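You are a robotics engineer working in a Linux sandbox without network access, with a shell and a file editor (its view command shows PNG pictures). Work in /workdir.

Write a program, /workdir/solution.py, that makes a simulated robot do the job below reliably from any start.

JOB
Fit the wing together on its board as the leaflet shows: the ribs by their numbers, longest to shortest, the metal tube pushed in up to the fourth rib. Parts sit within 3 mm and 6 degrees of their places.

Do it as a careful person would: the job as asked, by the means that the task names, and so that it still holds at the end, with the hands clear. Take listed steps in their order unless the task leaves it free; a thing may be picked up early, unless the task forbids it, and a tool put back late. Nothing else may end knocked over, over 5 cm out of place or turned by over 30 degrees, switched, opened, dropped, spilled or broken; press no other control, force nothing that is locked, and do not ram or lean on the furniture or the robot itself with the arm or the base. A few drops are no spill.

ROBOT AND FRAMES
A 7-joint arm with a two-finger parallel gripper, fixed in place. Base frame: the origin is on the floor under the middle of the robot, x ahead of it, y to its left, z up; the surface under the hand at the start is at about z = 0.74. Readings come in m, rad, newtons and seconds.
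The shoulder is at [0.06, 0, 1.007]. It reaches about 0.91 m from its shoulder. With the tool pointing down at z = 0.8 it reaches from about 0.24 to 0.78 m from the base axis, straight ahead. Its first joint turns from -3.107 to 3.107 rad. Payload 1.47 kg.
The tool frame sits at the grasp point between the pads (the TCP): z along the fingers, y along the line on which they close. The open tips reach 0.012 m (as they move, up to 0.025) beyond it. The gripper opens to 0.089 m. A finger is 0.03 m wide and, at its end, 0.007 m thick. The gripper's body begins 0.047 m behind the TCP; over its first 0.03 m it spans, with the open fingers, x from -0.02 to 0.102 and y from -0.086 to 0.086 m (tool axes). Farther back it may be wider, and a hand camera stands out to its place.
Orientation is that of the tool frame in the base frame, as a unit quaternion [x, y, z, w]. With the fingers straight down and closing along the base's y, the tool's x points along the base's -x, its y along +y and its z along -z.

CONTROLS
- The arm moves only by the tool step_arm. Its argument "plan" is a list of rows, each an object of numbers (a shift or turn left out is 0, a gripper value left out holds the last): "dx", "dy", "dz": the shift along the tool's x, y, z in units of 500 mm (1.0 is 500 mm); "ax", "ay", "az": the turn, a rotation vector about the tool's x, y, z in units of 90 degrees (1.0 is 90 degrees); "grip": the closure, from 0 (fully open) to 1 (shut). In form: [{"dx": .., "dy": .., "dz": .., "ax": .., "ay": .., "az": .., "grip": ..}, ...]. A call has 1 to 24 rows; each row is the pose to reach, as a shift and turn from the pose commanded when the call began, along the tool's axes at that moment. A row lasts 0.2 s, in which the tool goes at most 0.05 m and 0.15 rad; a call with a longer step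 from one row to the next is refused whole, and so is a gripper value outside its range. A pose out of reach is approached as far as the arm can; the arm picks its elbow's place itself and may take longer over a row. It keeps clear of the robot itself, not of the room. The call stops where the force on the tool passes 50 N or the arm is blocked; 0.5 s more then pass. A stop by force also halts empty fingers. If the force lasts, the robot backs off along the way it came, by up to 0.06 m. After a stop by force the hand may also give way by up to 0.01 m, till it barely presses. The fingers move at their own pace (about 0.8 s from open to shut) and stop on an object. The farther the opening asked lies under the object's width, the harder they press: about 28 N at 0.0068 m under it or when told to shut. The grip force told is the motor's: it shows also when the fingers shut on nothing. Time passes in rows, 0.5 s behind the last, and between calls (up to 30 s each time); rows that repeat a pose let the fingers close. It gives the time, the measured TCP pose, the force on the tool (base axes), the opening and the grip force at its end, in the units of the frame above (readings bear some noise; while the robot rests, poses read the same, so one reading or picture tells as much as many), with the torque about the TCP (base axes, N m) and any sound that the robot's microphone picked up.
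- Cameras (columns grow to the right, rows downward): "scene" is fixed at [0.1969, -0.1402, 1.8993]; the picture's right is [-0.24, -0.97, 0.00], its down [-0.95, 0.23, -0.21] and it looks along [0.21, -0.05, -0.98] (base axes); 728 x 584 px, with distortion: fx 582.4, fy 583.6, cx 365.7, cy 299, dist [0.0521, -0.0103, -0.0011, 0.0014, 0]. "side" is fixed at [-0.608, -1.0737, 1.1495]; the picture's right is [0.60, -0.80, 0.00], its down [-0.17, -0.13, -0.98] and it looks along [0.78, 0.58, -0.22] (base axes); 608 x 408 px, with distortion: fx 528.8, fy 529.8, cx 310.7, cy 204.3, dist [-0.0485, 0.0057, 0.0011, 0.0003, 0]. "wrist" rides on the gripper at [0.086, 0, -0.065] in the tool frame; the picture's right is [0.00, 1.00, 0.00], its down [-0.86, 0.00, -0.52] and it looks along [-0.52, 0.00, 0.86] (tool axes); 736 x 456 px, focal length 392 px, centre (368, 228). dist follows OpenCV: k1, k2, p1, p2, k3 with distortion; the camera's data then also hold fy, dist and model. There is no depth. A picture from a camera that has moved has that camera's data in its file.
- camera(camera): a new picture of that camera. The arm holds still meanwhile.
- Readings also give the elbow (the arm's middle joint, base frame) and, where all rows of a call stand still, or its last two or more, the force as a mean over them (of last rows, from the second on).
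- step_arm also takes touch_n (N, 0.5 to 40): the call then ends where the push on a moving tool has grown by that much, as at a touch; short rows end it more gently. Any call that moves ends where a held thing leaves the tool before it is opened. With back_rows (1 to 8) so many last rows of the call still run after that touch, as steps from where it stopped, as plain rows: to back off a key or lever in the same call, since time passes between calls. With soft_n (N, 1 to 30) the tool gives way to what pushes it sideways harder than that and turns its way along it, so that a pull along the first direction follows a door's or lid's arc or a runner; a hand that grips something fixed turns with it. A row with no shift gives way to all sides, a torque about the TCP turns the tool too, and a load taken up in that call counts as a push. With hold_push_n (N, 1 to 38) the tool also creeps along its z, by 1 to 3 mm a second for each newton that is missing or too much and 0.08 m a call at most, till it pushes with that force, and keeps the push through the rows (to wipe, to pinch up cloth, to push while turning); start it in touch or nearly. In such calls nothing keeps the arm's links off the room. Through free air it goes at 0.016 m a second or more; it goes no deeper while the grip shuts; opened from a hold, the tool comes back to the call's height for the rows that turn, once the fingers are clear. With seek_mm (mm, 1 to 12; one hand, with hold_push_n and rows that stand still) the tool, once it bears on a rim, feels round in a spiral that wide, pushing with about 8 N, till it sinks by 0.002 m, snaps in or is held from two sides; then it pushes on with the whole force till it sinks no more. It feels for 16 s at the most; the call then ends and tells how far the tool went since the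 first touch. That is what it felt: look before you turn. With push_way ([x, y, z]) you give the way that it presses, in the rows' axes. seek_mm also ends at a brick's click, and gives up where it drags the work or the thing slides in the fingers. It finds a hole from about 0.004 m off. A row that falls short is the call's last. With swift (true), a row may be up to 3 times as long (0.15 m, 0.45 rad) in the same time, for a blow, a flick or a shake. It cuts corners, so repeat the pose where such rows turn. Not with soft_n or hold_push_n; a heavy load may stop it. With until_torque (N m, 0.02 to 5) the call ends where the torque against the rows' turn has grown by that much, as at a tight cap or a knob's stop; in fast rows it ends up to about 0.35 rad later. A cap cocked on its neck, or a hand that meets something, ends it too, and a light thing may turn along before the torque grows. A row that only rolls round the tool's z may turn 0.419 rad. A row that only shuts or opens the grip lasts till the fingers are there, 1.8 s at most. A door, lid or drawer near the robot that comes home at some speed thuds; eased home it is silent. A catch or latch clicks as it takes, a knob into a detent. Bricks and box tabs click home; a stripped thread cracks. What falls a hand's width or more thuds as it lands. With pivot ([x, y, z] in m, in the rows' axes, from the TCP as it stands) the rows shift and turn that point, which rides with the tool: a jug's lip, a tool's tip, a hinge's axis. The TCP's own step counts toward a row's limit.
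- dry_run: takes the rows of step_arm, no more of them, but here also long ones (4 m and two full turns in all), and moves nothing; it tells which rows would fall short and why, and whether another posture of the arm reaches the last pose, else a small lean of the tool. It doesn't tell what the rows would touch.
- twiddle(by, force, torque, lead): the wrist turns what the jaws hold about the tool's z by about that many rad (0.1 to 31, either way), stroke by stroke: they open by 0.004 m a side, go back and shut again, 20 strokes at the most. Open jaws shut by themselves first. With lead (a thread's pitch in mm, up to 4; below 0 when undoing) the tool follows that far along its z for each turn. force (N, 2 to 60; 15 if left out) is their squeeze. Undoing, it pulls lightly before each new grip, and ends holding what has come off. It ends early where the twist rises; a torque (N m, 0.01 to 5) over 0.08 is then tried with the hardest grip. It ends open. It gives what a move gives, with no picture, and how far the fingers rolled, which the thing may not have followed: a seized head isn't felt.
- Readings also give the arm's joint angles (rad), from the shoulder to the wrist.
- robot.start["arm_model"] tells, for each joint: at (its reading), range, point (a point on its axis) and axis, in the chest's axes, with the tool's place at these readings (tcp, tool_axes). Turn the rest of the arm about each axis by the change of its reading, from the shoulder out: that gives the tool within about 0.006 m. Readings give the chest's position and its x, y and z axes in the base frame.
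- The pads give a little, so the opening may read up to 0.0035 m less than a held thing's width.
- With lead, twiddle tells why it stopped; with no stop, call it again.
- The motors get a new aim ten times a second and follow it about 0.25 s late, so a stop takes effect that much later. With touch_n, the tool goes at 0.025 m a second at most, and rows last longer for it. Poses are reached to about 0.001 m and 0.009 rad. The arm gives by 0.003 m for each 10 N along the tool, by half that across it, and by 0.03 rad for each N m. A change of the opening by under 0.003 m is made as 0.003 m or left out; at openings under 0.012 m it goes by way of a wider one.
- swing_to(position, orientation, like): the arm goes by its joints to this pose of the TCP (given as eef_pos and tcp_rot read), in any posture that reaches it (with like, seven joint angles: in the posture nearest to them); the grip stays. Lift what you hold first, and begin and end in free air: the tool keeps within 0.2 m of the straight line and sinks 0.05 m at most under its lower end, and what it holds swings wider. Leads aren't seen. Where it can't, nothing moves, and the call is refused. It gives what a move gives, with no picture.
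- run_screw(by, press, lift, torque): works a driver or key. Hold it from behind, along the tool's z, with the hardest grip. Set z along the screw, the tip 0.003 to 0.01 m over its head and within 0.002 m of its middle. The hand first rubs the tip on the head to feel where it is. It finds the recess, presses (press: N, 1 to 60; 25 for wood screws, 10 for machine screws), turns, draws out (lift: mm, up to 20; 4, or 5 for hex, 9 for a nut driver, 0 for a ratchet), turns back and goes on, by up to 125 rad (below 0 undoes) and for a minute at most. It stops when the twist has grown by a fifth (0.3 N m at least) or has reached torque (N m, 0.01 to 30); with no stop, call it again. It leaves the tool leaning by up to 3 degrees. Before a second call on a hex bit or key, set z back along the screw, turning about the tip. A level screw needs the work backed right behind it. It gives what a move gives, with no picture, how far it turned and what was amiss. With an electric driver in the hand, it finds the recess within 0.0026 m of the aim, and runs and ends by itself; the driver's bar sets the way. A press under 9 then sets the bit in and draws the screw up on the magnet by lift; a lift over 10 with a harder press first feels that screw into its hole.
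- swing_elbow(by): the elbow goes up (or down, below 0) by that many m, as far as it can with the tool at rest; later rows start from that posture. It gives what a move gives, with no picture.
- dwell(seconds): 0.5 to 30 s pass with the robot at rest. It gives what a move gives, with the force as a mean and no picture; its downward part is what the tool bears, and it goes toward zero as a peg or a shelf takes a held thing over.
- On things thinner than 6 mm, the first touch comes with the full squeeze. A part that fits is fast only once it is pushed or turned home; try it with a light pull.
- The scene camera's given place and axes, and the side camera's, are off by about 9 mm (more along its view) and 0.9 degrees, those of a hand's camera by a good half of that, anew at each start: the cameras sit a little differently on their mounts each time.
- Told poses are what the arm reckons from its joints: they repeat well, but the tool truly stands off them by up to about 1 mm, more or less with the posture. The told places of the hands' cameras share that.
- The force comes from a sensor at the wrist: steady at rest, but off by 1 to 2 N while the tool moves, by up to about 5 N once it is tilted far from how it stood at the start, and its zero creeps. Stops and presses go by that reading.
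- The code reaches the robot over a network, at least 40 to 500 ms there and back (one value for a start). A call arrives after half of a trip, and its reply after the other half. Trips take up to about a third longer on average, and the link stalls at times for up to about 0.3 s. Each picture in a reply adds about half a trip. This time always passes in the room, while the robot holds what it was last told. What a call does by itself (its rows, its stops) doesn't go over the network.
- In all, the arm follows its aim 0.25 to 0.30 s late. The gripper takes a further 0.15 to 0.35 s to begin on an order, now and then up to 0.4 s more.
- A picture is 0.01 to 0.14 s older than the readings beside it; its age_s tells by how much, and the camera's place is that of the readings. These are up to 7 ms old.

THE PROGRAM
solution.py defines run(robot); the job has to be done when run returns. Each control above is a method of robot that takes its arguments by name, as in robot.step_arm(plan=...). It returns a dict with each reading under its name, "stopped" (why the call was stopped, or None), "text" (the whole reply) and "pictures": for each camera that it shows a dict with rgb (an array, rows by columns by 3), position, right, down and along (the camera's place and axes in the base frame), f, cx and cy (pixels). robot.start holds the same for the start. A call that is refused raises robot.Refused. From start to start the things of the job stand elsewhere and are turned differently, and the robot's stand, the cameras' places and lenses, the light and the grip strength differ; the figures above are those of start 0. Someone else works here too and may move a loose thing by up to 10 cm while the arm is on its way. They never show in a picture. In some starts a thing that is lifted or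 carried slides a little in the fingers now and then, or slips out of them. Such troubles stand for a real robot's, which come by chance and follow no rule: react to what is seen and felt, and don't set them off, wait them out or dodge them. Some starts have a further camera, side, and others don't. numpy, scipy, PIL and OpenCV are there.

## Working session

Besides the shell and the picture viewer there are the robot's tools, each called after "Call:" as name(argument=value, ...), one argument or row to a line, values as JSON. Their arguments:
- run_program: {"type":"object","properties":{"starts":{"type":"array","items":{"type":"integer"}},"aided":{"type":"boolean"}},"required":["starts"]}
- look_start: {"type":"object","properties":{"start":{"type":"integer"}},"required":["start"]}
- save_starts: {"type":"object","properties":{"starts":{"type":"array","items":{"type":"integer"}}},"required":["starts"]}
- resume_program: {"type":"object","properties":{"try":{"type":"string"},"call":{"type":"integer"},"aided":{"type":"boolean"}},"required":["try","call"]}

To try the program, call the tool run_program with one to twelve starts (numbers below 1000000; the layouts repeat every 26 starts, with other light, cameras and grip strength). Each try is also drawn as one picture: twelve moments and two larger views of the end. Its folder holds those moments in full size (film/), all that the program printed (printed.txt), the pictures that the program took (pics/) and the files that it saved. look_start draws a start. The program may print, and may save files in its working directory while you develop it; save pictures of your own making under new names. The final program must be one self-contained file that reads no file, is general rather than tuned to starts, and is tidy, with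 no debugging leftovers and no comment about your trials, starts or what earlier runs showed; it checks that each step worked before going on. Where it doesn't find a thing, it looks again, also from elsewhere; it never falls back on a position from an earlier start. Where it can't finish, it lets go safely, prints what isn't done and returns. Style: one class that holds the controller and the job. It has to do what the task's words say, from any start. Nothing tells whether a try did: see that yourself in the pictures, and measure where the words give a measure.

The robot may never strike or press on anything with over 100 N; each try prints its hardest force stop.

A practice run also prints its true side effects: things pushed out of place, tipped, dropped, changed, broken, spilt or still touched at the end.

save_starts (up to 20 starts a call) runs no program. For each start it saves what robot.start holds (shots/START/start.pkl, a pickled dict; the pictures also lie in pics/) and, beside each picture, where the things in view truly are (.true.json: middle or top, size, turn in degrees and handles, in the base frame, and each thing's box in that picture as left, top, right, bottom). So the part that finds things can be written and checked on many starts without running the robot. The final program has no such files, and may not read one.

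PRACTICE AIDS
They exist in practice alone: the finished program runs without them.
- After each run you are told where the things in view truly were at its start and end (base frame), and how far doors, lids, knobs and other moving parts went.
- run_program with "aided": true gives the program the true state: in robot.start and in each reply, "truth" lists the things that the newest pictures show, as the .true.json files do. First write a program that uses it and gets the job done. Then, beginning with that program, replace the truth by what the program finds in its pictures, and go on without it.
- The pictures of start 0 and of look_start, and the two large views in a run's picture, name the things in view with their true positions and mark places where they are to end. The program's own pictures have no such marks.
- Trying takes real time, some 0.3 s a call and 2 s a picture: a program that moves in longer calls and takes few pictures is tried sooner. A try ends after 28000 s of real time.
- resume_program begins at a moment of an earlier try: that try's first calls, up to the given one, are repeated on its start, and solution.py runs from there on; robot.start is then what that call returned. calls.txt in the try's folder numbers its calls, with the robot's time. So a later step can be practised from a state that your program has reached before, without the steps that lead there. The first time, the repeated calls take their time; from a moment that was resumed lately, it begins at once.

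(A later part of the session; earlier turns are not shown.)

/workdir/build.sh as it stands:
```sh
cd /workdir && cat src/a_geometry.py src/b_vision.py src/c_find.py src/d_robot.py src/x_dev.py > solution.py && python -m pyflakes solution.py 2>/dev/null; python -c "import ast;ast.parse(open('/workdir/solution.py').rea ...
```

Call:
run_program(
  starts=[168,169,170,171,172,173,174,175,176,177,178,179],
)

```text
start 168: the program ran to its end; ended at 1064 s after 653 calls; force stops 0; side effects: none; picture: runs/053_start168/film.png
truly, at the start (base frame, m): main spar middle [0.484, -0.355, 0.759], turned -1.0 degrees; rear spar middle [0.484, -0.387, 0.758], turned -1.0 degrees; leading edge middle [0.429, -0.636, 0.747], turned -22.0 degrees; trailing edge middle [0.482, -0.49, 0.756], turned -1.0 degrees; carbon spar middle [0.483, -0.418, 0.756], turned -1.0 degrees; joiner tube middle [0.481, -0.531, 0.756], turned -1.0 degrees; plywood rib middle [0.488, 0.317, 0.757], turned -60.0 degrees; plywood rib middle [0.527, 0.249, 0.757], turned -60.0 degrees; plywood rib middle [0.462, 0.362, 0.756], turned -60.0 degrees; plywood rib middle [0.552, 0.204, 0.756], turned -60.0 degrees; plywood rib middle [0.501, 0.294, 0.756], turned -60.0 degrees; plywood rib middle [0.475, 0.34, 0.755], turned -60.0 degrees; plywood rib middle [0.539, 0.227, 0.755], turned -60.0 degrees; plywood rib middle [0.514, 0.272, 0.754], turned -60.0 degrees; wing tip block middle [0.347, 0.197, 0.748], turned -144.0 degrees; strip rest middle [0.482, -0.442, 0.748], turned -91.0 degrees
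truly, at the end (base frame, m): main spar middle [0.465, -0.097, 0.767], turned -90.0 degrees; rear spar middle [0.397, -0.097, 0.766], turned -87.0 degrees; leading edge middle [0.508, -0.095, 0.767], turned -92.0 degrees; trailing edge middle [0.354, -0.095, 0.764], turned -84.0 degrees; carbon spar middle [0.485, -0.096, 0.777], turned -90.0 degrees; joiner tube middle [0.438, 0.013, 0.772], turned -90.0 degrees; plywood rib middle [0.43, 0.058, 0.773], turned -90.0 degrees; plywood rib middle [0.431, 0.014, 0.773], turned -90.0 degrees; plywood rib middle [0.432, -0.03, 0.772], turned -90.0 degrees; plywood rib middle [0.433, -0.074, 0.772], turned -90.0 degrees; plywood rib middle [0.435, -0.118, 0.772], turned -90.0 degrees; plywood rib middle [0.436, -0.162, 0.771], turned -90.0 degrees; plywood rib middle [0.437, -0.206, 0.771], turned -90.0 degrees; plywood rib middle [0.438, -0.25, 0.77], turned -90.0 degrees; wing tip block middle [0.439, -0.267, 0.768], turned -90.0 degrees; building board middle [0.425, -0.1, 0.753], turned -90.0 degrees
rib 4: it slipped out of the fingers
The wing is assembled.

start 169: the program ran to its end; ended at 979 s after 582 calls; force stops 0; side effects: none; picture: runs/053_start169/film.png
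truly, at the start (base frame, m): main spar middle [0.727, 0.171, 0.759], turned 34.0 degrees; rear spar middle [0.744, 0.144, 0.758], turned 34.0 degrees; leading edge middle [0.778, 0.091, 0.759], turned 34.0 degrees; trailing edge middle [0.8, 0.058, 0.756], turned 34.0 degrees; carbon spar middle [0.761, 0.118, 0.756], turned 34.0 degrees; joiner tube middle [0.823, 0.024, 0.756], turned 34.0 degrees; plywood rib middle [0.253, 0.657, 0.757], turned -37.0 degrees; plywood rib middle [0.315, 0.611, 0.757], turned -37.0 degrees; plywood rib middle [0.211, 0.688, 0.756], turned -37.0 degrees; plywood rib middle [0.357, 0.58, 0.756], turned -37.0 degrees; plywood rib middle [0.274, 0.642, 0.756], turned -37.0 degrees; plywood rib middle [0.232, 0.673, 0.755], turned -37.0 degrees; plywood rib middle [0.336, 0.595, 0.755], turned -37.0 degrees; plywood rib middle [0.295, 0.626, 0.754], turned -37.0 degrees; wing tip block middle [0.159, 0.555, 0.748], turned 37.0 degrees; building board middle [0.442, 0.301, 0.753], turned -45.0 degrees
truly, at the end (base frame, m): main spar middle [0.468, 0.332, 0.767], turned -45.0 degrees; rear spar middle [0.42, 0.284, 0.766], turned -42.0 degrees; leading edge middle [0.497, 0.362, 0.767], turned -47.0 degrees; trailing edge middle [0.389, 0.254, 0.764], turned -39.0 degrees; carbon spar middle [0.481, 0.347, 0.777], turned -45.0 degrees; joiner tube middle [0.371, 0.39, 0.772], turned -45.0 degrees; plywood rib middle [0.334, 0.416, 0.773], turned -45.0 degrees; plywood rib middle [0.365, 0.386, 0.773], turned -45.0 degrees; plywood rib middle [0.398, 0.356, 0.772], turned -45.0 degrees; plywood rib middle [0.43, 0.326, 0.772], turned -45.0 degrees; plywood rib middle [0.462, 0.296, 0.772], turned -45.0 degrees; plywood rib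 middle [0.494, 0.265, 0.771], turned -45.0 degrees; plywood rib middle [0.526, 0.235, 0.771], turned -45.0 degrees; plywood rib middle [0.558, 0.205, 0.77], turned -45.0 degrees; wing tip block middle [0.57, 0.193, 0.768], turned -45.0 degrees; building board middle [0.442, 0.301, 0.753], turned -45.0 degrees
The wing is assembled.

start 170: the program ran to its end; ended at 798 s after 560 calls; force stops 0; side effects: none; picture: runs/053_start170/film.png
truly, at the start (base frame, m): main spar middle [0.517, -0.195, 0.759], turned 1.0 degrees; rear spar middle [0.517, -0.227, 0.758], turned 1.0 degrees; leading edge middle [0.518, -0.29, 0.759], turned 1.0 degrees; trailing edge middle [0.519, -0.33, 0.756], turned 1.0 degrees; carbon spar middle [0.517, -0.258, 0.756], turned 1.0 degrees; joiner tube middle [0.519, -0.371, 0.756], turned 1.0 degrees; plywood rib middle [0.572, 0.457, 0.757], turned -97.0 degrees; plywood rib middle [0.562, 0.38, 0.757], turned -97.0 degrees; plywood rib middle [0.578, 0.509, 0.756], turned -97.0 degrees; plywood rib middle [0.556, 0.328, 0.756], turned -97.0 degrees; plywood rib middle [0.568, 0.432, 0.756], turned -97.0 degrees; plywood rib middle [0.575, 0.483, 0.755], turned -97.0 degrees; plywood rib middle [0.559, 0.354, 0.755], turned -97.0 degrees; plywood rib middle [0.565, 0.406, 0.754], turned -97.0 degrees; wing tip block middle [0.314, 0.374, 0.748], turned 168.0 degrees; building board middle [0.425, 0.05, 0.753], turned -90.0 degrees
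truly, at the end (base frame, m): main spar middle [0.465, 0.053, 0.767], turned -90.0 degrees; rear spar middle [0.398, 0.053, 0.766], turned -87.0 degrees; leading edge middle [0.508, 0.055, 0.767], turned -92.0 degrees; trailing edge middle [0.355, 0.054, 0.764], turned -84.0 degrees; carbon spar middle [0.485, 0.055, 0.777], turned -90.0 degrees; joiner tube middle [0.438, 0.163, 0.772], turned -90.0 degrees; plywood rib middle [0.43, 0.208, 0.773], turned -90.0 degrees; plywood rib middle [0.431, 0.164, 0.773], turned -90.0 degrees; plywood rib middle [0.432, 0.12, 0.772], turned -90.0 degrees; plywood rib middle [0.434, 0.076, 0.772], turned -90.0 degrees; plywood rib middle [0.435, 0.032, 0.772], turned -90.0 degrees; plywood rib middle [0.436, -0.012, 0.771], turned -90.0 degrees; plywood rib middle [0.438, -0.056, 0.771], turned -90.0 degrees; plywood rib middle [0.439, -0.1, 0.77], turned -90.0 degrees; wing tip block middle [0.44, -0.117, 0.768], turned -89.0 degrees; building board middle [0.425, 0.05, 0.753], turned -90.0 degrees
The wing is assembled.

start 171: the program ran to its end; ended at 981 s after 616 calls; force stops 0; side effects: none; picture: runs/053_start171/film.png
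truly, at the start (base frame, m): main spar middle [0.521, -0.407, 0.759], turned -23.0 degrees; rear spar middle [0.508, -0.436, 0.758], turned -23.0 degrees; leading edge middle [0.483, -0.494, 0.759], turned -23.0 degrees; trailing edge middle [0.467, -0.531, 0.756], turned -23.0 degrees; carbon spar middle [0.495, -0.464, 0.756], turned -23.0 degrees; joiner tube middle [0.452, -0.568, 0.756], turned -23.0 degrees; plywood rib middle [0.526, 0.322, 0.757], turned -88.0 degrees; plywood rib middle [0.529, 0.245, 0.757], turned -88.0 degrees; plywood rib middle [0.524, 0.374, 0.756], turned -88.0 degrees; plywood rib middle [0.531, 0.193, 0.756], turned -88.0 degrees; plywood rib middle [0.527, 0.297, 0.756], turned -88.0 degrees; plywood rib middle [0.525, 0.348, 0.755], turned -88.0 degrees; plywood rib middle [0.53, 0.219, 0.755], turned -88.0 degrees; plywood rib middle [0.528, 0.271, 0.754], turned -88.0 degrees; wing tip block middle [0.319, 0.259, 0.748], turned 164.0 degrees; strip rest middle [0.486, -0.487, 0.748], turned -113.0 degrees
truly, at the end (base frame, m): main spar middle [0.465, -0.097, 0.767], turned -90.0 degrees; rear spar middle [0.397, -0.097, 0.766], turned -87.0 degrees; leading edge middle [0.508, -0.096, 0.767], turned -92.0 degrees; trailing edge middle [0.354, -0.095, 0.764], turned -84.0 degrees; carbon spar middle [0.485, -0.095, 0.777], turned -90.0 degrees; joiner tube middle [0.438, 0.013, 0.772], turned -90.0 degrees; plywood rib middle [0.43, 0.058, 0.773], turned -90.0 degrees; plywood rib middle [0.431, 0.014, 0.773], turned -90.0 degrees; plywood rib middle [0.432, -0.03, 0.772], turned -90.0 degrees; plywood rib middle [0.434, -0.074, 0.772], turned -90.0 degrees; plywood rib middle [0.435, -0.118, 0.772], turned -90.0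 degrees; plywood rib middle [0.436, -0.162, 0.771], turned -90.0 degrees; plywood rib middle [0.437, -0.205, 0.771], turned -90.0 degrees; plywood rib middle [0.439, -0.25, 0.77], turned -90.0 degrees; wing tip block middle [0.439, -0.267, 0.768], turned -91.0 degrees; building board middle [0.425, -0.1, 0.753], turned -90.0 degrees
carbon spar: it slipped out of the fingers
The wing is assembled.

start 172: the program ran to its end; ended at 929 s after 667 calls; force stops 0; side effects: none; picture: runs/053_start172/film.png
truly, at the start (base frame, m): main spar middle [0.606, 0.095, 0.759], turned 46.0 degrees; rear spar middle [0.605, 0.052, 0.759], turned 50.0 degrees; leading edge middle [0.673, 0.028, 0.759], turned 46.0 degrees; trailing edge middle [0.702, 0.0, 0.756], turned 46.0 degrees; carbon spar middle [0.65, 0.05, 0.756], turned 46.0 degrees; joiner tube middle [0.731, -0.028, 0.756], turned 46.0 degrees; plywood rib middle [0.276, 0.688, 0.757], turned -81.0 degrees; plywood rib middle [0.287, 0.611, 0.757], turned -81.0 degrees; plywood rib middle [0.268, 0.74, 0.756], turned -81.0 degrees; plywood rib middle [0.295, 0.56, 0.756], turned -81.0 degrees; plywood rib middle [0.279, 0.662, 0.756], turned -81.0 degrees; plywood rib middle [0.272, 0.714, 0.755], turned -81.0 degrees; plywood rib middle [0.291, 0.585, 0.755], turned -81.0 degrees; plywood rib middle [0.283, 0.637, 0.754], turned -81.0 degrees; wing tip block middle [0.163, 0.453, 0.748], turned 56.0 degrees; building board middle [0.407, 0.265, 0.753], turned -45.0 degrees
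truly, at the end (base frame, m): main spar middle [0.432, 0.296, 0.767], turned -45.0 degrees; rear spar middle [0.384, 0.248, 0.766], turned -42.0 degrees; leading edge middle [0.461, 0.328, 0.767], turned -47.0 degrees; trailing edge middle [0.352, 0.219, 0.764], turned -39.0 degrees; carbon spar middle [0.65, 0.05, 0.756], turned 46.0 degrees; joiner tube middle [0.732, -0.026, 0.756], turned 47.0 degrees; plywood rib middle [0.297, 0.381, 0.773], turned -45.0 degrees; plywood rib middle [0.329, 0.351, 0.773], turned -45.0 degrees; plywood rib middle [0.362, 0.32, 0.772], turned -45.0 degrees; plywood rib middle [0.394, 0.29, 0.772], turned -45.0 degrees; plywood rib middle [0.425, 0.26, 0.772], turned -45.0 degrees; plywood rib middle [0.276, 0.747, 0.753], turned -100.0 degrees; plywood rib middle [0.291, 0.591, 0.755], turned -80.0 degrees; plywood rib middle [0.282, 0.642, 0.754], turned -80.0 degrees; wing tip block middle [0.163, 0.453, 0.748], turned 56.0 degrees; rib rack middle [0.28, 0.655, 0.745], turned -81.0 degrees
rib 6: it slipped out of the fingers
rib 6: the fingers did not get round it
rib 6: the fingers did not get round it
rib 6: the fingers did not get round it
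rib 6: the fingers did not get round it
rib 6: the fingers did not get round it
rib 6: the fingers did not get round it
rib 6: the fingers did not get round it
rib 6: the fingers did not get round it
rib 6: the fingers did not get round it
rib 6: the fingers did not get round it
rib 6: the fingers did not get round it
rib 6: the fingers did not get round it
rib 6: the fingers did not get round it
Stopped: the rib 6 could not be fitted.
Not done: rib 6, rib 7, rib 8, carbon spar, tip block, tube

start 173: the program ran to its end; ended at 865 s after 606 calls; force stops 0; side effects: none; picture: runs/053_start173/film.png
truly, at the start (base frame, m): main spar middle [0.525, -0.29, 0.759], turned 1.0 degrees; rear spar middle [0.526, -0.322, 0.758], turned 1.0 degrees; leading edge middle [0.526, -0.385, 0.759], turned 1.0 degrees; trailing edge middle [0.527, -0.425, 0.756], turned 1.0 degrees; carbon spar middle [0.526, -0.353, 0.756], turned 1.0 degrees; joiner tube middle [0.528, -0.466, 0.756], turned 1.0 degrees; plywood rib middle [0.618, 0.397, 0.757], turned -118.0 degrees; plywood rib middle [0.581, 0.328, 0.757], turned -118.0 degrees; plywood rib middle [0.643, 0.442, 0.756], turned -118.0 degrees; plywood rib middle [0.556, 0.282, 0.756], turned -118.0 degrees; plywood rib middle [0.606, 0.374, 0.756], turned -118.0 degrees; plywood rib middle [0.63, 0.42, 0.755], turned -118.0 degrees; plywood rib middle [0.568, 0.305, 0.755], turned -118.0 degrees; plywood rib middle [0.593, 0.351, 0.754], turned -118.0 degrees; wing tip block middle [0.409, 0.37, 0.748], turned -73.0 degrees; rib rack middle [0.599, 0.362, 0.745], turned -118.0 degrees
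truly, at the end (base frame, m): main spar middle [0.465, 0.003, 0.767], turned -90.0 degrees; rear spar middle [0.397, 0.003, 0.766], turned -87.0 degrees; leading edge middle [0.508, 0.005, 0.767], turned -92.0 degrees; trailing edge middle [0.355, 0.005, 0.764], turned -84.0 degrees; carbon spar middle [0.485, 0.004, 0.777], turned -90.0 degrees; joiner tube middle [0.438, 0.113, 0.772], turned -90.0 degrees; plywood rib middle [0.43, 0.158, 0.773], turned -90.0 degrees; plywood rib middle [0.431, 0.114, 0.773], turned -90.0 degrees; plywood rib middle [0.433, 0.07, 0.772], turned -90.0 degrees; plywood rib middle [0.434, 0.026, 0.772], turned -90.0 degrees; plywood rib middle [0.435, -0.018, 0.772], turned -90.0 degrees; plywood rib middle [0.436, -0.062, 0.771], turned -90.0 degrees; plywood rib middle [0.438, -0.106, 0.771], turned -90.0 degrees; plywood rib middle [0.439, -0.15, 0.77], turned -90.0 degrees; wing tip block middle [0.439, -0.167, 0.768], turned -90.0 degrees; building board middle [0.425, 0.0, 0.753], turned -90.0 degrees
tip block: the fingers did not get round it
The wing is assembled.

start 174: the program ran to its end; ended at 845 s after 573 calls; force stops 0; side effects: none; picture: runs/053_start174/film.png
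truly, at the start (base frame, m): main spar middle [0.537, -0.241, 0.759], turned 5.0 degrees; rear spar middle [0.54, -0.273, 0.758], turned 5.0 degrees; leading edge middle [0.544, -0.336, 0.759], turned 5.0 degrees; trailing edge middle [0.548, -0.376, 0.756], turned 5.0 degrees; carbon spar middle [0.541, -0.304, 0.756], turned 5.0 degrees; joiner tube middle [0.551, -0.416, 0.756], turned 5.0 degrees; plywood rib middle [0.58, 0.437, 0.757], turned -83.0 degrees; plywood rib middle [0.589, 0.36, 0.757], turned -83.0 degrees; plywood rib middle [0.574, 0.489, 0.756], turned -83.0 degrees; plywood rib middle [0.596, 0.308, 0.756], turned -83.0 degrees; plywood rib middle [0.583, 0.412, 0.756], turned -83.0 degrees; plywood rib middle [0.577, 0.463, 0.755], turned -83.0 degrees; plywood rib middle [0.593, 0.334, 0.755], turned -83.0 degrees; plywood rib middle [0.586, 0.386, 0.754], turned -83.0 degrees; wing tip block middle [0.4, 0.583, 0.748], turned -134.0 degrees; rib rack middle [0.585, 0.399, 0.745], turned -83.0 degrees
truly, at the end (base frame, m): main spar middle [0.465, 0.053, 0.767], turned -90.0 degrees; rear spar middle [0.397, 0.053, 0.766], turned -87.0 degrees; leading edge middle [0.508, 0.054, 0.767], turned -92.0 degrees; trailing edge middle [0.354, 0.055, 0.764], turned -84.0 degrees; carbon spar middle [0.485, 0.054, 0.777], turned -90.0 degrees; joiner tube middle [0.438, 0.163, 0.772], turned -90.0 degrees; plywood rib middle [0.43, 0.208, 0.773], turned -90.0 degrees; plywood rib middle [0.431, 0.164, 0.773], turned -90.0 degrees; plywood rib middle [0.433, 0.12, 0.772], turned -90.0 degrees; plywood rib middle [0.434, 0.076, 0.772], turned -90.0 degrees; plywood rib middle [0.435, 0.032, 0.772], turned -90.0 degrees; plywood rib middle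 [0.437, -0.012, 0.771], turned -90.0 degrees; plywood rib middle [0.438, -0.056, 0.771], turned -90.0 degrees; plywood rib middle [0.439, -0.1, 0.77], turned -90.0 degrees; wing tip block middle [0.439, -0.117, 0.768], turned -90.0 degrees; building board middle [0.425, 0.05, 0.753], turned -90.0 degrees
The wing is assembled.

start 175: the program ran to its end; ended at 905 s after 558 calls; force stops 0; side effects: none; picture: runs/053_start175/film.png
truly, at the start (base frame, m): main spar middle [0.443, -0.315, 0.759], turned 3.0 degrees; rear spar middle [0.413, -0.606, 0.746], turned 152.0 degrees; leading edge middle [0.447, -0.41, 0.759], turned 3.0 degrees; trailing edge middle [0.449, -0.45, 0.756], turned 3.0 degrees; carbon spar middle [0.445, -0.378, 0.756], turned 3.0 degrees; joiner tube middle [0.45, -0.49, 0.756], turned 3.0 degrees; plywood rib middle [0.422, 0.378, 0.757], turned -80.0 degrees; plywood rib middle [0.435, 0.301, 0.757], turned -80.0 degrees; plywood rib middle [0.412, 0.429, 0.756], turned -80.0 degrees; plywood rib middle [0.444, 0.25, 0.756], turned -80.0 degrees; plywood rib middle [0.426, 0.352, 0.756], turned -80.0 degrees; plywood rib middle [0.417, 0.404, 0.755], turned -80.0 degrees; plywood rib middle [0.44, 0.276, 0.755], turned -80.0 degrees; plywood rib middle [0.431, 0.327, 0.754], turned -80.0 degrees; wing tip block middle [0.278, 0.26, 0.748], turned -154.0 degrees; building board middle [0.425, -0.05, 0.753], turned -90.0 degrees
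truly, at the end (base frame, m): main spar middle [0.465, -0.047, 0.767], turned -90.0 degrees; rear spar middle [0.397, -0.047, 0.766], turned -87.0 degrees; leading edge middle [0.508, -0.045, 0.767], turned -92.0 degrees; trailing edge middle [0.355, -0.045, 0.764], turned -84.0 degrees; carbon spar middle [0.485, -0.046, 0.777], turned -90.0 degrees; joiner tube middle [0.438, 0.063, 0.772], turned -90.0 degrees; plywood rib middle [0.429, 0.108, 0.773], turned -90.0 degrees; plywood rib middle [0.431, 0.064, 0.773], turned -90.0 degrees; plywood rib middle [0.432, 0.02, 0.772], turned -90.0 degrees; plywood rib middle [0.434, -0.024, 0.772], turned -90.0 degrees; plywood rib middle [0.435, -0.068, 0.772], turned -90.0 degrees; plywood rib middle [0.437, -0.112, 0.771], turned -90.0 degrees; plywood rib middle [0.438, -0.156, 0.771], turned -90.0 degrees; plywood rib middle [0.439, -0.2, 0.77], turned -90.0 degrees; wing tip block middle [0.439, -0.217, 0.768], turned -90.0 degrees; building board middle [0.425, -0.05, 0.753], turned -90.0 degrees
The wing is assembled.

start 176: the program ran to its end; ended at 858 s after 566 calls; force stops 0; side effects: none; picture: runs/053_start176/film.png
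truly, at the start (base frame, m): main spar middle [0.496, 0.46, 0.747], turned 137.0 degrees; rear spar middle [0.827, 0.07, 0.746], turned 40.0 degrees; leading edge middle [0.624, 0.136, 0.759], turned 42.0 degrees; trailing edge middle [0.651, 0.106, 0.756], turned 42.0 degrees; carbon spar middle [0.603, 0.16, 0.756], turned 42.0 degrees; joiner tube middle [0.678, 0.076, 0.756], turned 42.0 degrees; plywood rib middle [0.109, 0.693, 0.757], turned -34.0 degrees; plywood rib middle [0.174, 0.65, 0.757], turned -34.0 degrees; plywood rib middle [0.066, 0.721, 0.756], turned -34.0 degrees; plywood rib middle [0.217, 0.621, 0.756], turned -34.0 degrees; plywood rib middle [0.131, 0.678, 0.756], turned -34.0 degrees; plywood rib middle [0.088, 0.707, 0.755], turned -34.0 degrees; plywood rib middle [0.196, 0.635, 0.755], turned -34.0 degrees; plywood rib middle [0.153, 0.664, 0.754], turned -34.0 degrees; wing tip block middle [0.068, 0.53, 0.748], turned -160.0 degrees; building board middle [0.371, 0.371, 0.753], turned -45.0 degrees
truly, at the end (base frame, m): main spar middle [0.397, 0.402, 0.767], turned -45.0 degrees; rear spar middle [0.349, 0.354, 0.766], turned -42.0 degrees; leading edge middle [0.427, 0.433, 0.767], turned -47.0 degrees; trailing edge middle [0.317, 0.325, 0.764], turned -39.0 degrees; carbon spar middle [0.411, 0.416, 0.777], turned -45.0 degrees; joiner tube middle [0.3, 0.461, 0.772], turned -45.0 degrees; plywood rib middle [0.263, 0.487, 0.773], turned -45.0 degrees; plywood rib middle [0.295, 0.457, 0.773], turned -45.0 degrees; plywood rib middle [0.327, 0.426, 0.772], turned -45.0 degrees; plywood rib middle [0.359, 0.396, 0.772], turned -45.0 degrees; plywood rib middle [0.391, 0.366, 0.772], turned -45.0 degrees; plywood rib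 middle [0.423, 0.336, 0.771], turned -45.0 degrees; plywood rib middle [0.455, 0.306, 0.771], turned -45.0 degrees; plywood rib middle [0.487, 0.275, 0.77], turned -45.0 degrees; wing tip block middle [0.499, 0.263, 0.768], turned -45.0 degrees; building board middle [0.371, 0.371, 0.753], turned -45.0 degrees
The wing is assembled.

start 177: the program ran to its end; ended at 836 s after 579 calls; force stops 0; side effects: none; picture: runs/053_start177/film.png
truly, at the start (base frame, m): main spar middle [0.633, 0.126, 0.759], turned 40.0 degrees; rear spar middle [0.654, 0.102, 0.758], turned 40.0 degrees; leading edge middle [0.832, -0.061, 0.747], turned -115.0 degrees; trailing edge middle [0.719, 0.022, 0.756], turned 40.0 degrees; carbon spar middle [0.673, 0.077, 0.756], turned 40.0 degrees; joiner tube middle [0.745, -0.009, 0.756], turned 40.0 degrees; plywood rib middle [0.185, 0.653, 0.757], turned -49.0 degrees; plywood rib middle [0.235, 0.594, 0.757], turned -49.0 degrees; plywood rib middle [0.151, 0.692, 0.756], turned -49.0 degrees; plywood rib middle [0.269, 0.554, 0.756], turned -49.0 degrees; plywood rib middle [0.201, 0.633, 0.756], turned -49.0 degrees; plywood rib middle [0.168, 0.673, 0.755], turned -49.0 degrees; plywood rib middle [0.252, 0.574, 0.755], turned -49.0 degrees; plywood rib middle [0.218, 0.613, 0.754], turned -49.0 degrees; wing tip block middle [0.155, 0.438, 0.748], turned 158.0 degrees; building board middle [0.442, 0.301, 0.753], turned -45.0 degrees
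truly, at the end (base frame, m): main spar middle [0.467, 0.331, 0.767], turned -45.0 degrees; rear spar middle [0.419, 0.283, 0.766], turned -42.0 degrees; leading edge middle [0.497, 0.362, 0.767], turned -47.0 degrees; trailing edge middle [0.388, 0.254, 0.764], turned -39.0 degrees; carbon spar middle [0.48, 0.346, 0.777], turned -45.0 degrees; joiner tube middle [0.371, 0.389, 0.772], turned -45.0 degrees; plywood rib middle [0.333, 0.415, 0.773], turned -45.0 degrees; plywood rib middle [0.365, 0.385, 0.773], turned -45.0 degrees; plywood rib middle [0.397, 0.355, 0.772], turned -45.0 degrees; plywood rib middle [0.429, 0.325, 0.772], turned -45.0 degrees; plywood rib middle [0.461, 0.295, 0.772], turned -45.0 degrees; plywood rib middle [0.493, 0.265, 0.771], turned -45.0 degrees; plywood rib middle [0.525, 0.235, 0.771], turned -45.0 degrees; plywood rib middle [0.557, 0.204, 0.77], turned -45.0 degrees; wing tip block middle [0.569, 0.192, 0.768], turned -45.0 degrees; building board middle [0.441, 0.3, 0.753], turned -45.0 degrees
The wing is assembled.

start 178: the program ran to its end; ended at 871 s after 559 calls; force stops 0; side effects: none; picture: runs/053_start178/film.png
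truly, at the start (base frame, m): main spar middle [0.676, 0.201, 0.747], turned 47.0 degrees; rear spar middle [0.679, 0.087, 0.758], turned 46.0 degrees; leading edge middle [0.723, 0.043, 0.759], turned 46.0 degrees; trailing edge middle [0.752, 0.015, 0.756], turned 46.0 degrees; carbon spar middle [0.7, 0.065, 0.756], turned 46.0 degrees; joiner tube middle [0.781, -0.014, 0.756], turned 46.0 degrees; plywood rib middle [0.179, 0.606, 0.757], turned -45.0 degrees; plywood rib middle [0.234, 0.551, 0.757], turned -45.0 degrees; plywood rib middle [0.142, 0.643, 0.756], turned -45.0 degrees; plywood rib middle [0.271, 0.515, 0.756], turned -45.0 degrees; plywood rib middle [0.197, 0.588, 0.756], turned -45.0 degrees; plywood rib middle [0.16, 0.625, 0.755], turned -45.0 degrees; plywood rib middle [0.252, 0.533, 0.755], turned -45.0 degrees; plywood rib middle [0.215, 0.57, 0.754], turned -45.0 degrees; wing tip block middle [0.117, 0.44, 0.748], turned -110.0 degrees; building board middle [0.407, 0.265, 0.753], turned -45.0 degrees
truly, at the end (base frame, m): main spar middle [0.432, 0.296, 0.767], turned -45.0 degrees; rear spar middle [0.385, 0.248, 0.766], turned -42.0 degrees; leading edge middle [0.462, 0.327, 0.767], turned -47.0 degrees; trailing edge middle [0.354, 0.219, 0.764], turned -39.0 degrees; carbon spar middle [0.446, 0.311, 0.777], turned -45.0 degrees; joiner tube middle [0.335, 0.354, 0.772], turned -45.0 degrees; plywood rib middle [0.298, 0.381, 0.773], turned -45.0 degrees; plywood rib middle [0.33, 0.35, 0.773], turned -45.0 degrees; plywood rib middle [0.362, 0.32, 0.772], turned -45.0 degrees; plywood rib middle [0.394, 0.29, 0.772], turned -45.0 degrees; plywood rib middle [0.426, 0.26, 0.772], turned -45.0 degrees; plywood rib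 middle [0.458, 0.23, 0.771], turned -45.0 degrees; plywood rib middle [0.49, 0.2, 0.771], turned -45.0 degrees; plywood rib middle [0.522, 0.169, 0.77], turned -45.0 degrees; wing tip block middle [0.535, 0.157, 0.768], turned -46.0 degrees; building board middle [0.407, 0.265, 0.753], turned -45.0 degrees
The wing is assembled.

start 179: the program ran to its end; ended at 1178 s after 648 calls; force stops 0; side effects: none; picture: runs/053_start179/film.png
truly, at the start (base frame, m): main spar middle [0.649, 0.175, 0.759], turned 41.0 degrees; rear spar middle [0.67, 0.15, 0.758], turned 41.0 degrees; leading edge middle [0.711, 0.102, 0.759], turned 41.0 degrees; trailing edge middle [0.737, 0.072, 0.756], turned 41.0 degrees; carbon spar middle [0.69, 0.126, 0.756], turned 41.0 degrees; joiner tube middle [0.764, 0.041, 0.756], turned 41.0 degrees; plywood rib middle [0.124, 0.647, 0.757], turned -53.0 degrees; plywood rib middle [0.171, 0.584, 0.757], turned -53.0 degrees; plywood rib middle [0.092, 0.688, 0.756], turned -53.0 degrees; plywood rib middle [0.202, 0.543, 0.756], turned -53.0 degrees; plywood rib middle [0.139, 0.626, 0.756], turned -53.0 degrees; plywood rib middle [0.108, 0.667, 0.755], turned -53.0 degrees; plywood rib middle [0.186, 0.563, 0.755], turned -53.0 degrees; plywood rib middle [0.155, 0.605, 0.754], turned -53.0 degrees; wing tip block middle [0.013, 0.59, 0.748], turned 51.0 degrees; rib rack middle [0.147, 0.615, 0.745], turned -53.0 degrees
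truly, at the end (base frame, m): main spar middle [0.432, 0.366, 0.767], turned -45.0 degrees; rear spar middle [0.384, 0.319, 0.766], turned -42.0 degrees; leading edge middle [0.461, 0.398, 0.767], turned -47.0 degrees; trailing edge middle [0.354, 0.289, 0.764], turned -39.0 degrees; carbon spar middle [0.446, 0.381, 0.777], turned -45.0 degrees; joiner tube middle [0.335, 0.425, 0.772], turned -45.0 degrees; plywood rib middle [0.297, 0.451, 0.773], turned -45.0 degrees; plywood rib middle [0.33, 0.421, 0.773], turned -45.0 degrees; plywood rib middle [0.362, 0.391, 0.772], turned -45.0 degrees; plywood rib middle [0.394, 0.36, 0.772], turned -45.0 degrees; plywood rib middle [0.426, 0.331, 0.772], turned -45.0 degrees; plywood rib middle [0.458, 0.3, 0.771], turned -45.0 degrees; plywood rib middle [0.49, 0.27, 0.771], turned -45.0 degrees; plywood rib middle [0.522, 0.24, 0.77], turned -45.0 degrees; wing tip block middle [0.534, 0.228, 0.768], turned -45.0 degrees; building board middle [0.406, 0.336, 0.753], turned -45.0 degrees
trailing edge: it slipped out of the fingers
rib 1: it slipped out of the fingers
The wing is assembled.
```

```bash
cd /workdir; cmp solution.py final_v13.py && echo same; ls runs/053_start172/pics | grep png | tail -60 | tr '\n' ' '; ls runs/053_start172/film; sed -n 364,496p src/d_robot.py
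```

```text
same
324_wrist.png 329_wrist.png 336_wrist.png 346_wrist.png 351_wrist.png 359_wrist.png 368_wrist.png 374_wrist.png 385_wrist.png 391_wrist.png 397_wrist.png 402_wrist.png 414_wrist.png 419_wrist.png 425_wrist.png 430_wrist.png 442_wrist.png 447_wrist.png 454_wrist.png 460_wrist.png 468_wrist.png 474_wrist.png 480_wrist.png 486_wrist.png 494_wrist.png 500_wrist.png 506_wrist.png 512_wrist.png 520_wrist.png 525_wrist.png 532_wrist.png 538_wrist.png 546_wrist.png 551_wrist.png 558_wrist.png 564_wrist.png 572_wrist.png 577_wrist.png 583_wrist.png 590_wrist.png 598_wrist.png 603_wrist.png 609_wrist.png 615_wrist.png 624_wrist.png 629_wrist.png 635_wrist.png 641_wrist.png 649_wrist.png 655_wrist.png 661_wrist.png 667_wrist.png 675_wrist.png 680_wrist.png 686_wrist.png 693_wrist.png 701_wrist.png 706_wrist.png 712_wrist.png 718_wrist.png 00_0s.png
01_37s.png
02_76s.png
03_114s.png
04_163s.png
05_231s.png
06_288s.png
07_398s.png
08_549s.png
09_677s.png
10_797s.png
11_929s.png
    def goal(self, part, spot):
        """Where a part is to go; a strip that is laid crosswise gets the end with the fingers toward the robot."""
        return self.board @ part.place @ pose(yaw=np.pi * (part.crosswise and spot < 0))

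    def plan_grip(self, part):
        """The tool's pose in the part's frame, its pose for taking it, and the width that it closes on."""
        on_table = part.pose[2, 3] < RACK_Z - 1.5 and part.kind != 'rib'
        rolls = (0, 0.05, 0.1) + ((0.2, 0.3) if on_table or part.kind == 'tube' else ())
        if part.width > 20:
            rolls = (0,)
        leans = (0, 0.17, 0.35, 0.5, 0.65) if part.kind == 'rib' else (0, 0.17, -0.15, 0.35, -0.3)
        ways = (0, np.pi) if part.kind in ('carbon', 'tube') else (0,)
        work = joined([self.sheet, self.jig] + [moved(other.body, other.place) for other in self.parts if other.fitted])
        work = apply(self.board, work.samples[:, 0])
        work = work[(abs(apply(inverse(part.pose), work)) < [part.length / 2 + 25, part.width / 2 + 20, 60]).all(1)]
        options = []
        for spot, turn, lean in product(part.spots, (0, np.pi), leans):
            middle, width, tips = section(part, spot)
            corner = 15 * abs(np.sin(lean))
            tips = max(tips, corner - 3) if part.kind == 'tube' else tips + corner - (corner > 5) * (tips > 3) * 2
            grip = hand((spot, middle, tips), turn, lean) @ pose(z=-fingertip(width))
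            cost = part.spots[spot] + 4 * abs(lean) + (lean < 0) + self.hazard(self.goal(part, spot) @ grip)
            cost += 1.5 * (part.kind == 'rib' and turn > 0) + 0.5 * (40 < abs(spot) < 86 and not on_table)
            for way, roll, sign in product(ways, rolls, (1, -1)):
                place = part.pose @ pose(yaw=way)
                tool = place @ pose(z=max(tips, 0) + 3 * roll) @ pose(roll=sign * roll) @ pose(z=-max(tips, 0)) @ grip
                room = 15 * part.crowding.get(-spot if way else spot, 0) + 2 * intrusion(tool, width, work)
                room += sum(3 + 2 * (tool[:3, 2] @ other[:3, 2] > 0.97) for other in part.blocked
                            if np.linalg.norm((tool - other)[:2, 3]) < 16)
                options.append((cost + 12 * roll + room + self.hazard(tool), grip, tool, place, width))
        cost, grip, tool, part.pose, width = min(options, key=lambda option: option[0])
        self.note('grip', round(cost, 2), show(grip), show(tool), round(width, 1))  #DEV
        return grip, inverse(part.pose) @ tool, width

    def holding(self, width=None):
        """Whether the fingers hold something, or something of this width."""
        return (self.reply['grasp_force'] > 10 and self.opening() > 2.5
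                and (width is None or -3 < self.opening() - width < 1.5))

    def pick(self, part, astray=False):
        """Checks the part's pose from just above it, grips it and lifts it; a part astray may show too little for that."""
        grip, reach, width = self.plan_grip(part)
        point = apply(part.pose, (0 if part.kind == 'rib' else grip[0, 3], 0, part.height))
        view = self.look(aimed(part.pose @ reach, point, 160), width + (5.5 if part.blocked else 9))
        ends = 3 if part.kind in ('rib', 'tip') else 0.01
        place, count = fit(part, part.pose, [view], [ends, 3, ends / 2, 0.01, 0.01, 20])
        self.note('hover', untwist(inverse(part.pose) @ place).round(1), count)  #DEV
        place, part.pose = place if count >= 15 else part.pose, None
        require(count >= 15 or astray, 'it is no longer where it was seen')
        if self.rack is not None and part.kind == 'rib' and overlap(place, part.length, self.rack, 212, 50):
            require(not rack_moved(view, self.rack), 'its rack has moved')
        tool = place @ reach
        if self.move(place @ pose(z=28) @ reach):
            self.move(tool, stride=4, touch_n=5)
        down = self.measured()[2, 3] - tool[2, 3] < (7 if part.place[2, 3] < 0 else 3 + 10 * abs(tool[2, 1]))
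        if down:
            self.set_opening(0)
        if not down or not self.holding(None if part.roll else width):
            part.blocked.append(tool)
            raise RuntimeError('the fingers did not get round it')
        slip = untwist(reach @ inverse(self.measured()) @ place)
        self.held = inverse(grip) @ twist(slip * [1, 0, 1, 0, 1, 0])
        self.lift(part, place, view)

    def drag(self, part, side):
        """Draws a part on the table away from the thing that it lies against, with the shut fingers on its top."""
        top = part.pose @ pose(0, side * max(2, 9 - part.width / 2), part.height)
        tool = self.upright_hand(top, fingertip(0))
        require(self.travel(raised(tool, 25), 0), 'the hand did not get to it')
        self.set_opening(0)
        if not self.move(raised(tool, -4), stride=1.5, touch_n=2):
            self.move(shifted(self.aim, 22 * side * top[:3, 1]), stride=2, hold_push_n=2)
        self.move(raised(self.aim, 50), stride=12)

    def lift(self, part, place, view):
        """Lifts the held part.

        A tube that is in the ribs is first drawn out; a strip whose rest comes along is peeled off, one end first.
        """
        along, across, up = apply(inverse(self.board @ self.parts[-1].place), place[:3, 3])
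        if part.kind == 'tube' and along > -140 and np.hypot(across, up) < 7:
            self.move(shifted(self.aim, -(140 + along) * self.board[:3, 0]), stride=3)
        start = self.aim
        self.move(raised(start, 30), stride=8)
        for side in (1, -1, None):
            require(self.holding(), 'it slipped out of the fingers')
            if part.length < 300 or abs(place[2, 3] - REST_Z) > 6 or not clings(part, view, self.photo(), place, 30):
                return
            require(side, 'it is wedged in its rest')
            self.move(start, stride=4, touch_n=4)
            pivot = place @ pose(inverse(self.held)[0, 3] + 70 * side)
            self.move(*[pivot @ pose(pitch=side * angle) @ inverse(pivot) @ start for angle in np.linspace(0.01, 0.08, 8)])
            self.move(raised(self.aim, 10), raised(start, 30), stride=3)

    def stand_up(self, fallen, part):
        """Points the hand upward and lets a fallen part tip over onto the lower pad; returns the posture then held.

        A part that only leant has been righted by the fingers as they shut.
        """
        if abs(fallen.roll) < 1.35 and self.holding(part.width):
            self.held[1, 3] = 0
            return part
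        balanced = abs(inverse(self.held)[0, 3] - part.balance) <= 12
        if not balanced or abs(np.sin(fallen.roll)) < 0.99 or not self.holding(fallen.width):
            return fallen
        side, bearing = np.sign(fallen.roll), bearing_of(self.board[:3, 3])
        start = pose(*SHOULDER[:2], 880, bearing) @ pose(280, yaw=side * np.pi / 2)
        self.carry(fallen, start)

        def tilt(degrees):
            return self.follow([start @ pose(z=272, roll=-side * angle) @ pose(z=-272) @ inverse(self.held)
                                for angle in np.radians(degrees)])

        require(tilt(np.arange(6, 97, 6)), 'it could not be stood up')
        balance = 90 + np.degrees(np.arctan2(fallen.height, fallen.width))
        for peak in (balance + 3, balance + 6):
            self.set_opening(np.hypot(fallen.width, fallen.height) + 3)
            tilt(96 + (peak - 96) * np.array([0.3, 0.6, 0.85, 1, 1, 1, 0.7, 0.3, 0]))
            self.set_opening(0)
            self.photo()  #DEV
            self.note('tipped', round(peak), round(self.opening(), 1))  #DEV
            if not self.holding(fallen.width):
                break
        tilt(np.arange(90, -1, -6))
        if not self.holding(part.width):
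            return fallen
        self.held = self.held @ pose(z=fallen.height)
        return part

    # ------------------------------------------------------------ fitting a part

    def carry(self, part, place):
        """Brings the part that is held to a pose, close over the work; the tube goes higher, as its nose may droop."""
```

View /workdir/runs/053_start172/film.png

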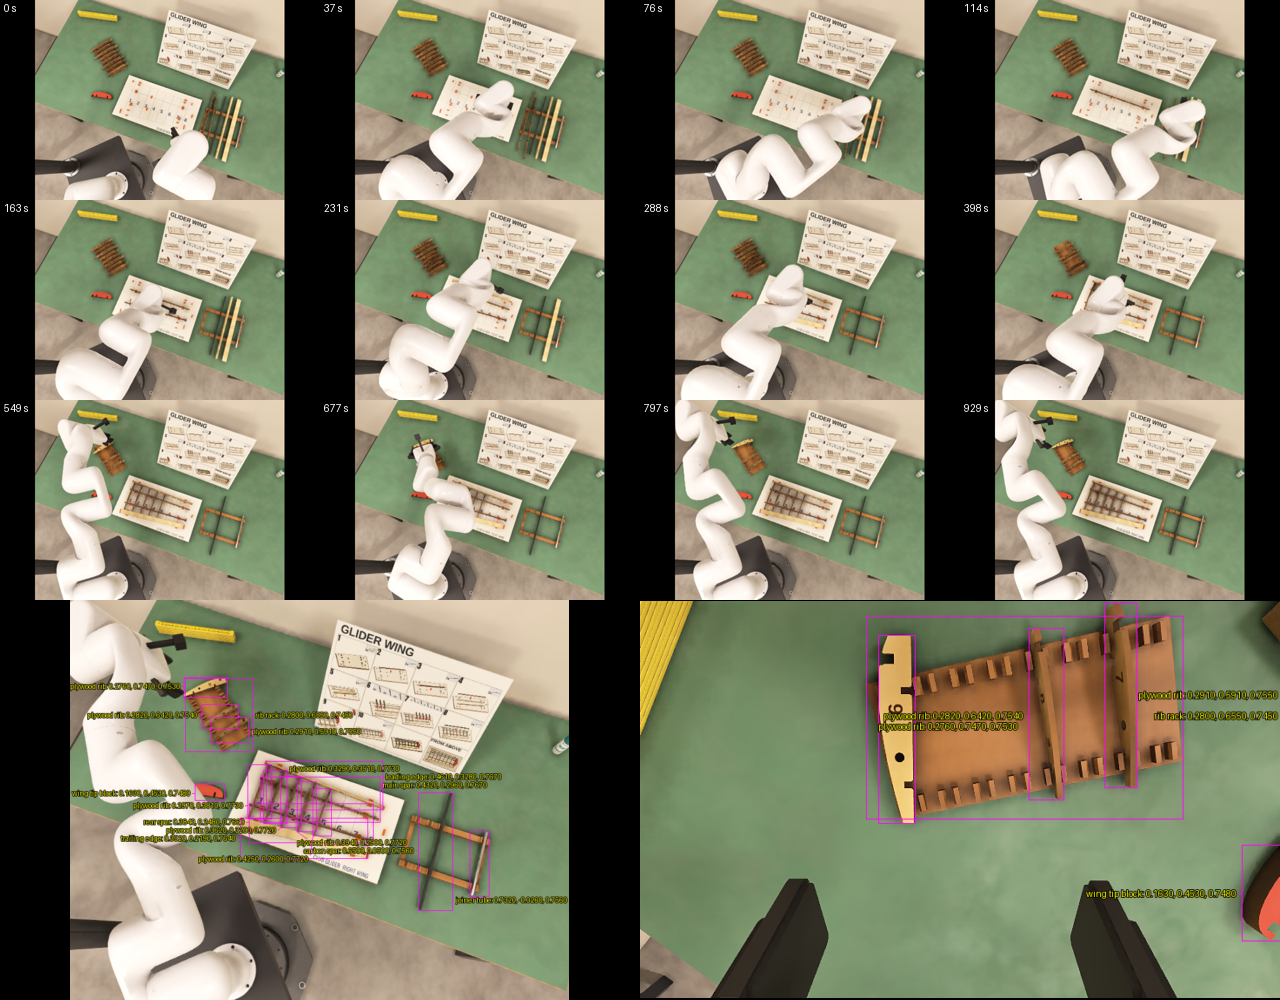

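```bash
cd /workdir; sh build.sh && printf '\nLIMIT = 7\n' >> solution.py; cat mkresume.py; python - <<'E'
import cv2, numpy as np, glob
fs=sorted(glob.glob('/workdir/runs/053_start172/pics/*_wrist.png'))
names=['385','391','397','402','414','419','425','430','442']
ims=[]
for n in names:
    im=cv2.imread(f'/workdir/runs/053_start172/pics/{n}_wrist.png'); im=cv2.resize(im,(552,342),interpolation=cv2.INTER_AREA); cv2.putText(im,n,(5,20),0,0.7,(255,255,255),2); ims.append(im)
cv2.imwrite('/workdir/v/172.png',np.vstack([np.hstack(ims[i:i+3]) for i in (0,3,6)]))
E
```

```text
import sys,pickle,base64,os
os.system('sh /workdir/build.sh')
r=pickle.load(open(f'/workdir/runs/{sys.argv[1]}/p{sys.argv[2]}.pkl','rb')); r.pop('picture'); r['count']=int(sys.argv[3])
open('/workdir/solution.py','a').write(f"\nSTATE = {base64.b64encode(pickle.dumps(r))!r}\n")
```

View /workdir/v/172.png

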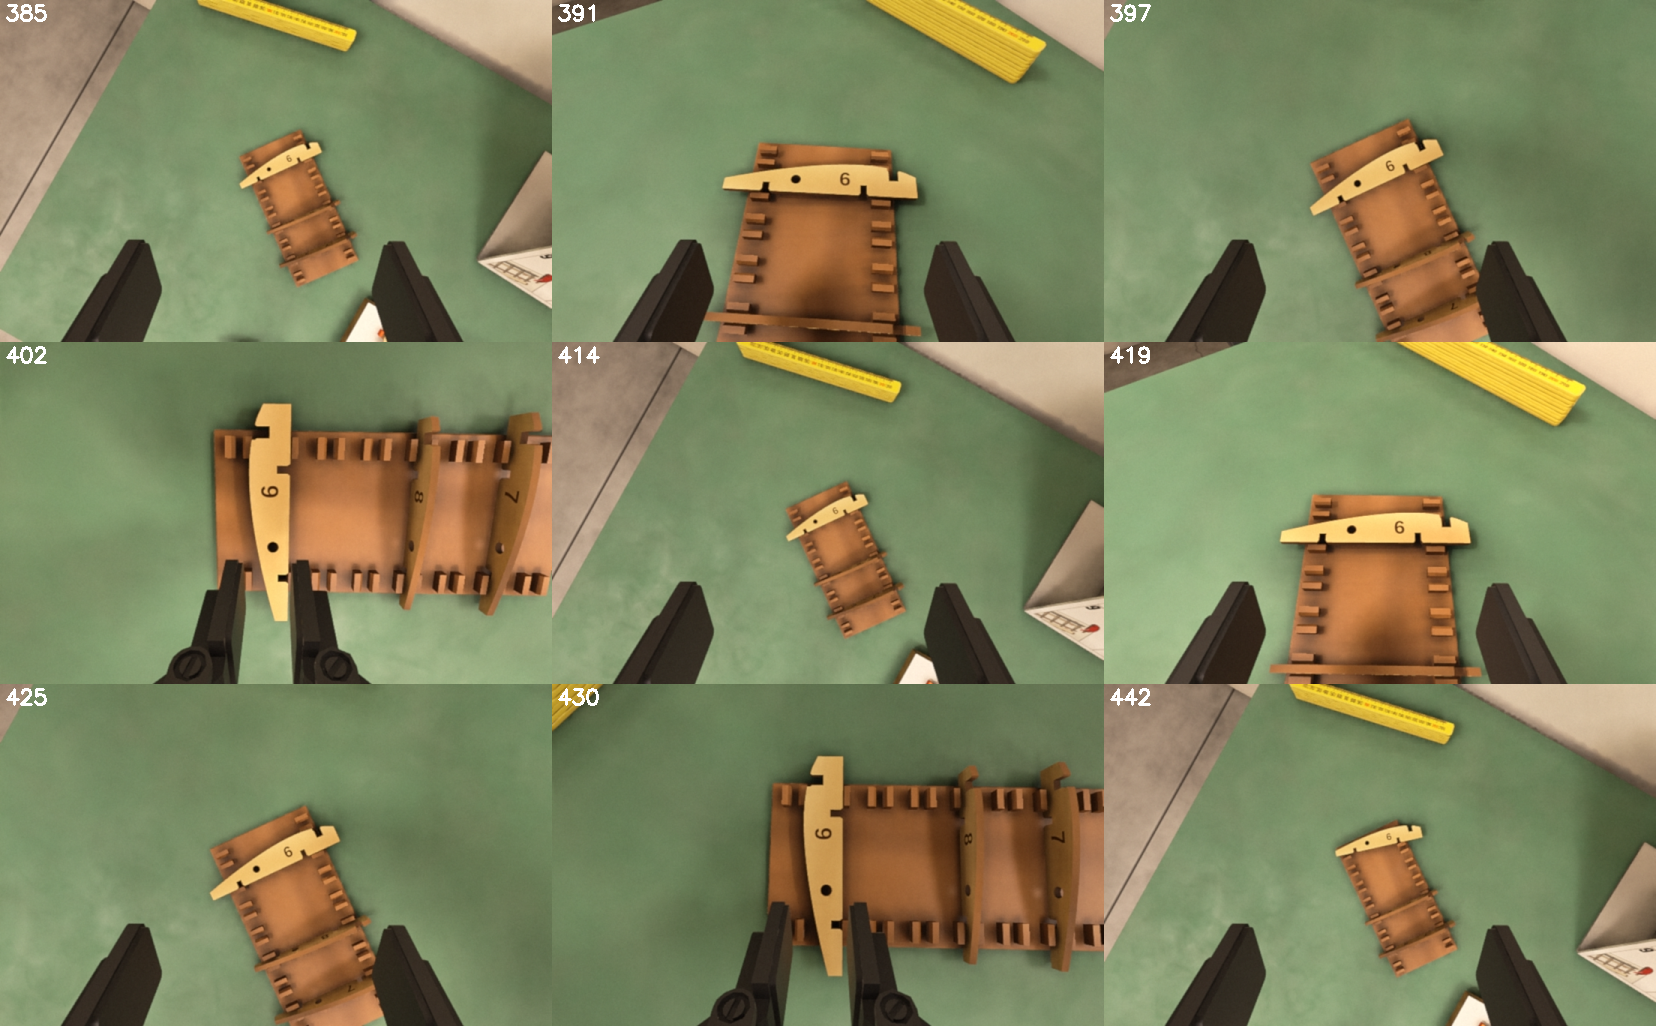

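Call:
run_program(
  starts=[172],
)

```text
start 172: the program ran to its end; ended at 1027 s after 746 calls; force stops 0; side effects: none; picture: runs/054_start172/film.png
truly, at the start (base frame, m): main spar middle [0.606, 0.095, 0.759], turned 46.0 degrees; rear spar middle [0.605, 0.052, 0.759], turned 50.0 degrees; leading edge middle [0.673, 0.028, 0.759], turned 46.0 degrees; trailing edge middle [0.702, 0.0, 0.756], turned 46.0 degrees; carbon spar middle [0.65, 0.05, 0.756], turned 46.0 degrees; joiner tube middle [0.731, -0.028, 0.756], turned 46.0 degrees; plywood rib middle [0.276, 0.688, 0.757], turned -81.0 degrees; plywood rib middle [0.287, 0.611, 0.757], turned -81.0 degrees; plywood rib middle [0.268, 0.74, 0.756], turned -81.0 degrees; plywood rib middle [0.295, 0.56, 0.756], turned -81.0 degrees; plywood rib middle [0.279, 0.662, 0.756], turned -81.0 degrees; plywood rib middle [0.272, 0.714, 0.755], turned -81.0 degrees; plywood rib middle [0.291, 0.585, 0.755], turned -81.0 degrees; plywood rib middle [0.283, 0.637, 0.754], turned -81.0 degrees; wing tip block middle [0.163, 0.453, 0.748], turned 56.0 degrees; building board middle [0.407, 0.265, 0.753], turned -45.0 degrees
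truly, at the end (base frame, m): main spar middle [0.432, 0.296, 0.767], turned -45.0 degrees; rear spar middle [0.384, 0.248, 0.766], turned -42.0 degrees; leading edge middle [0.461, 0.327, 0.767], turned -47.0 degrees; trailing edge middle [0.353, 0.219, 0.764], turned -39.0 degrees; carbon spar middle [0.446, 0.311, 0.777], turned -45.0 degrees; joiner tube middle [0.336, 0.354, 0.772], turned -45.0 degrees; plywood rib middle [0.298, 0.38, 0.773], turned -45.0 degrees; plywood rib middle [0.33, 0.35, 0.773], turned -45.0 degrees; plywood rib middle [0.362, 0.32, 0.772], turned -45.0 degrees; plywood rib middle [0.394, 0.29, 0.772], turned -45.0 degrees; plywood rib middle [0.426, 0.26, 0.772], turned -45.0 degrees; plywood rib middle [0.458, 0.23, 0.771], turned -45.0 degrees; plywood rib middle [0.49, 0.2, 0.771], turned -45.0 degrees; plywood rib middle [0.522, 0.17, 0.77], turned -45.0 degrees; wing tip block middle [0.534, 0.157, 0.768], turned -45.0 degrees; building board middle [0.406, 0.265, 0.753], turned -45.0 degrees
main spar: it slipped out of the fingers
rib 4: it slipped out of the fingers
rib 4: it is no longer where it was seen
The wing is assembled.
```

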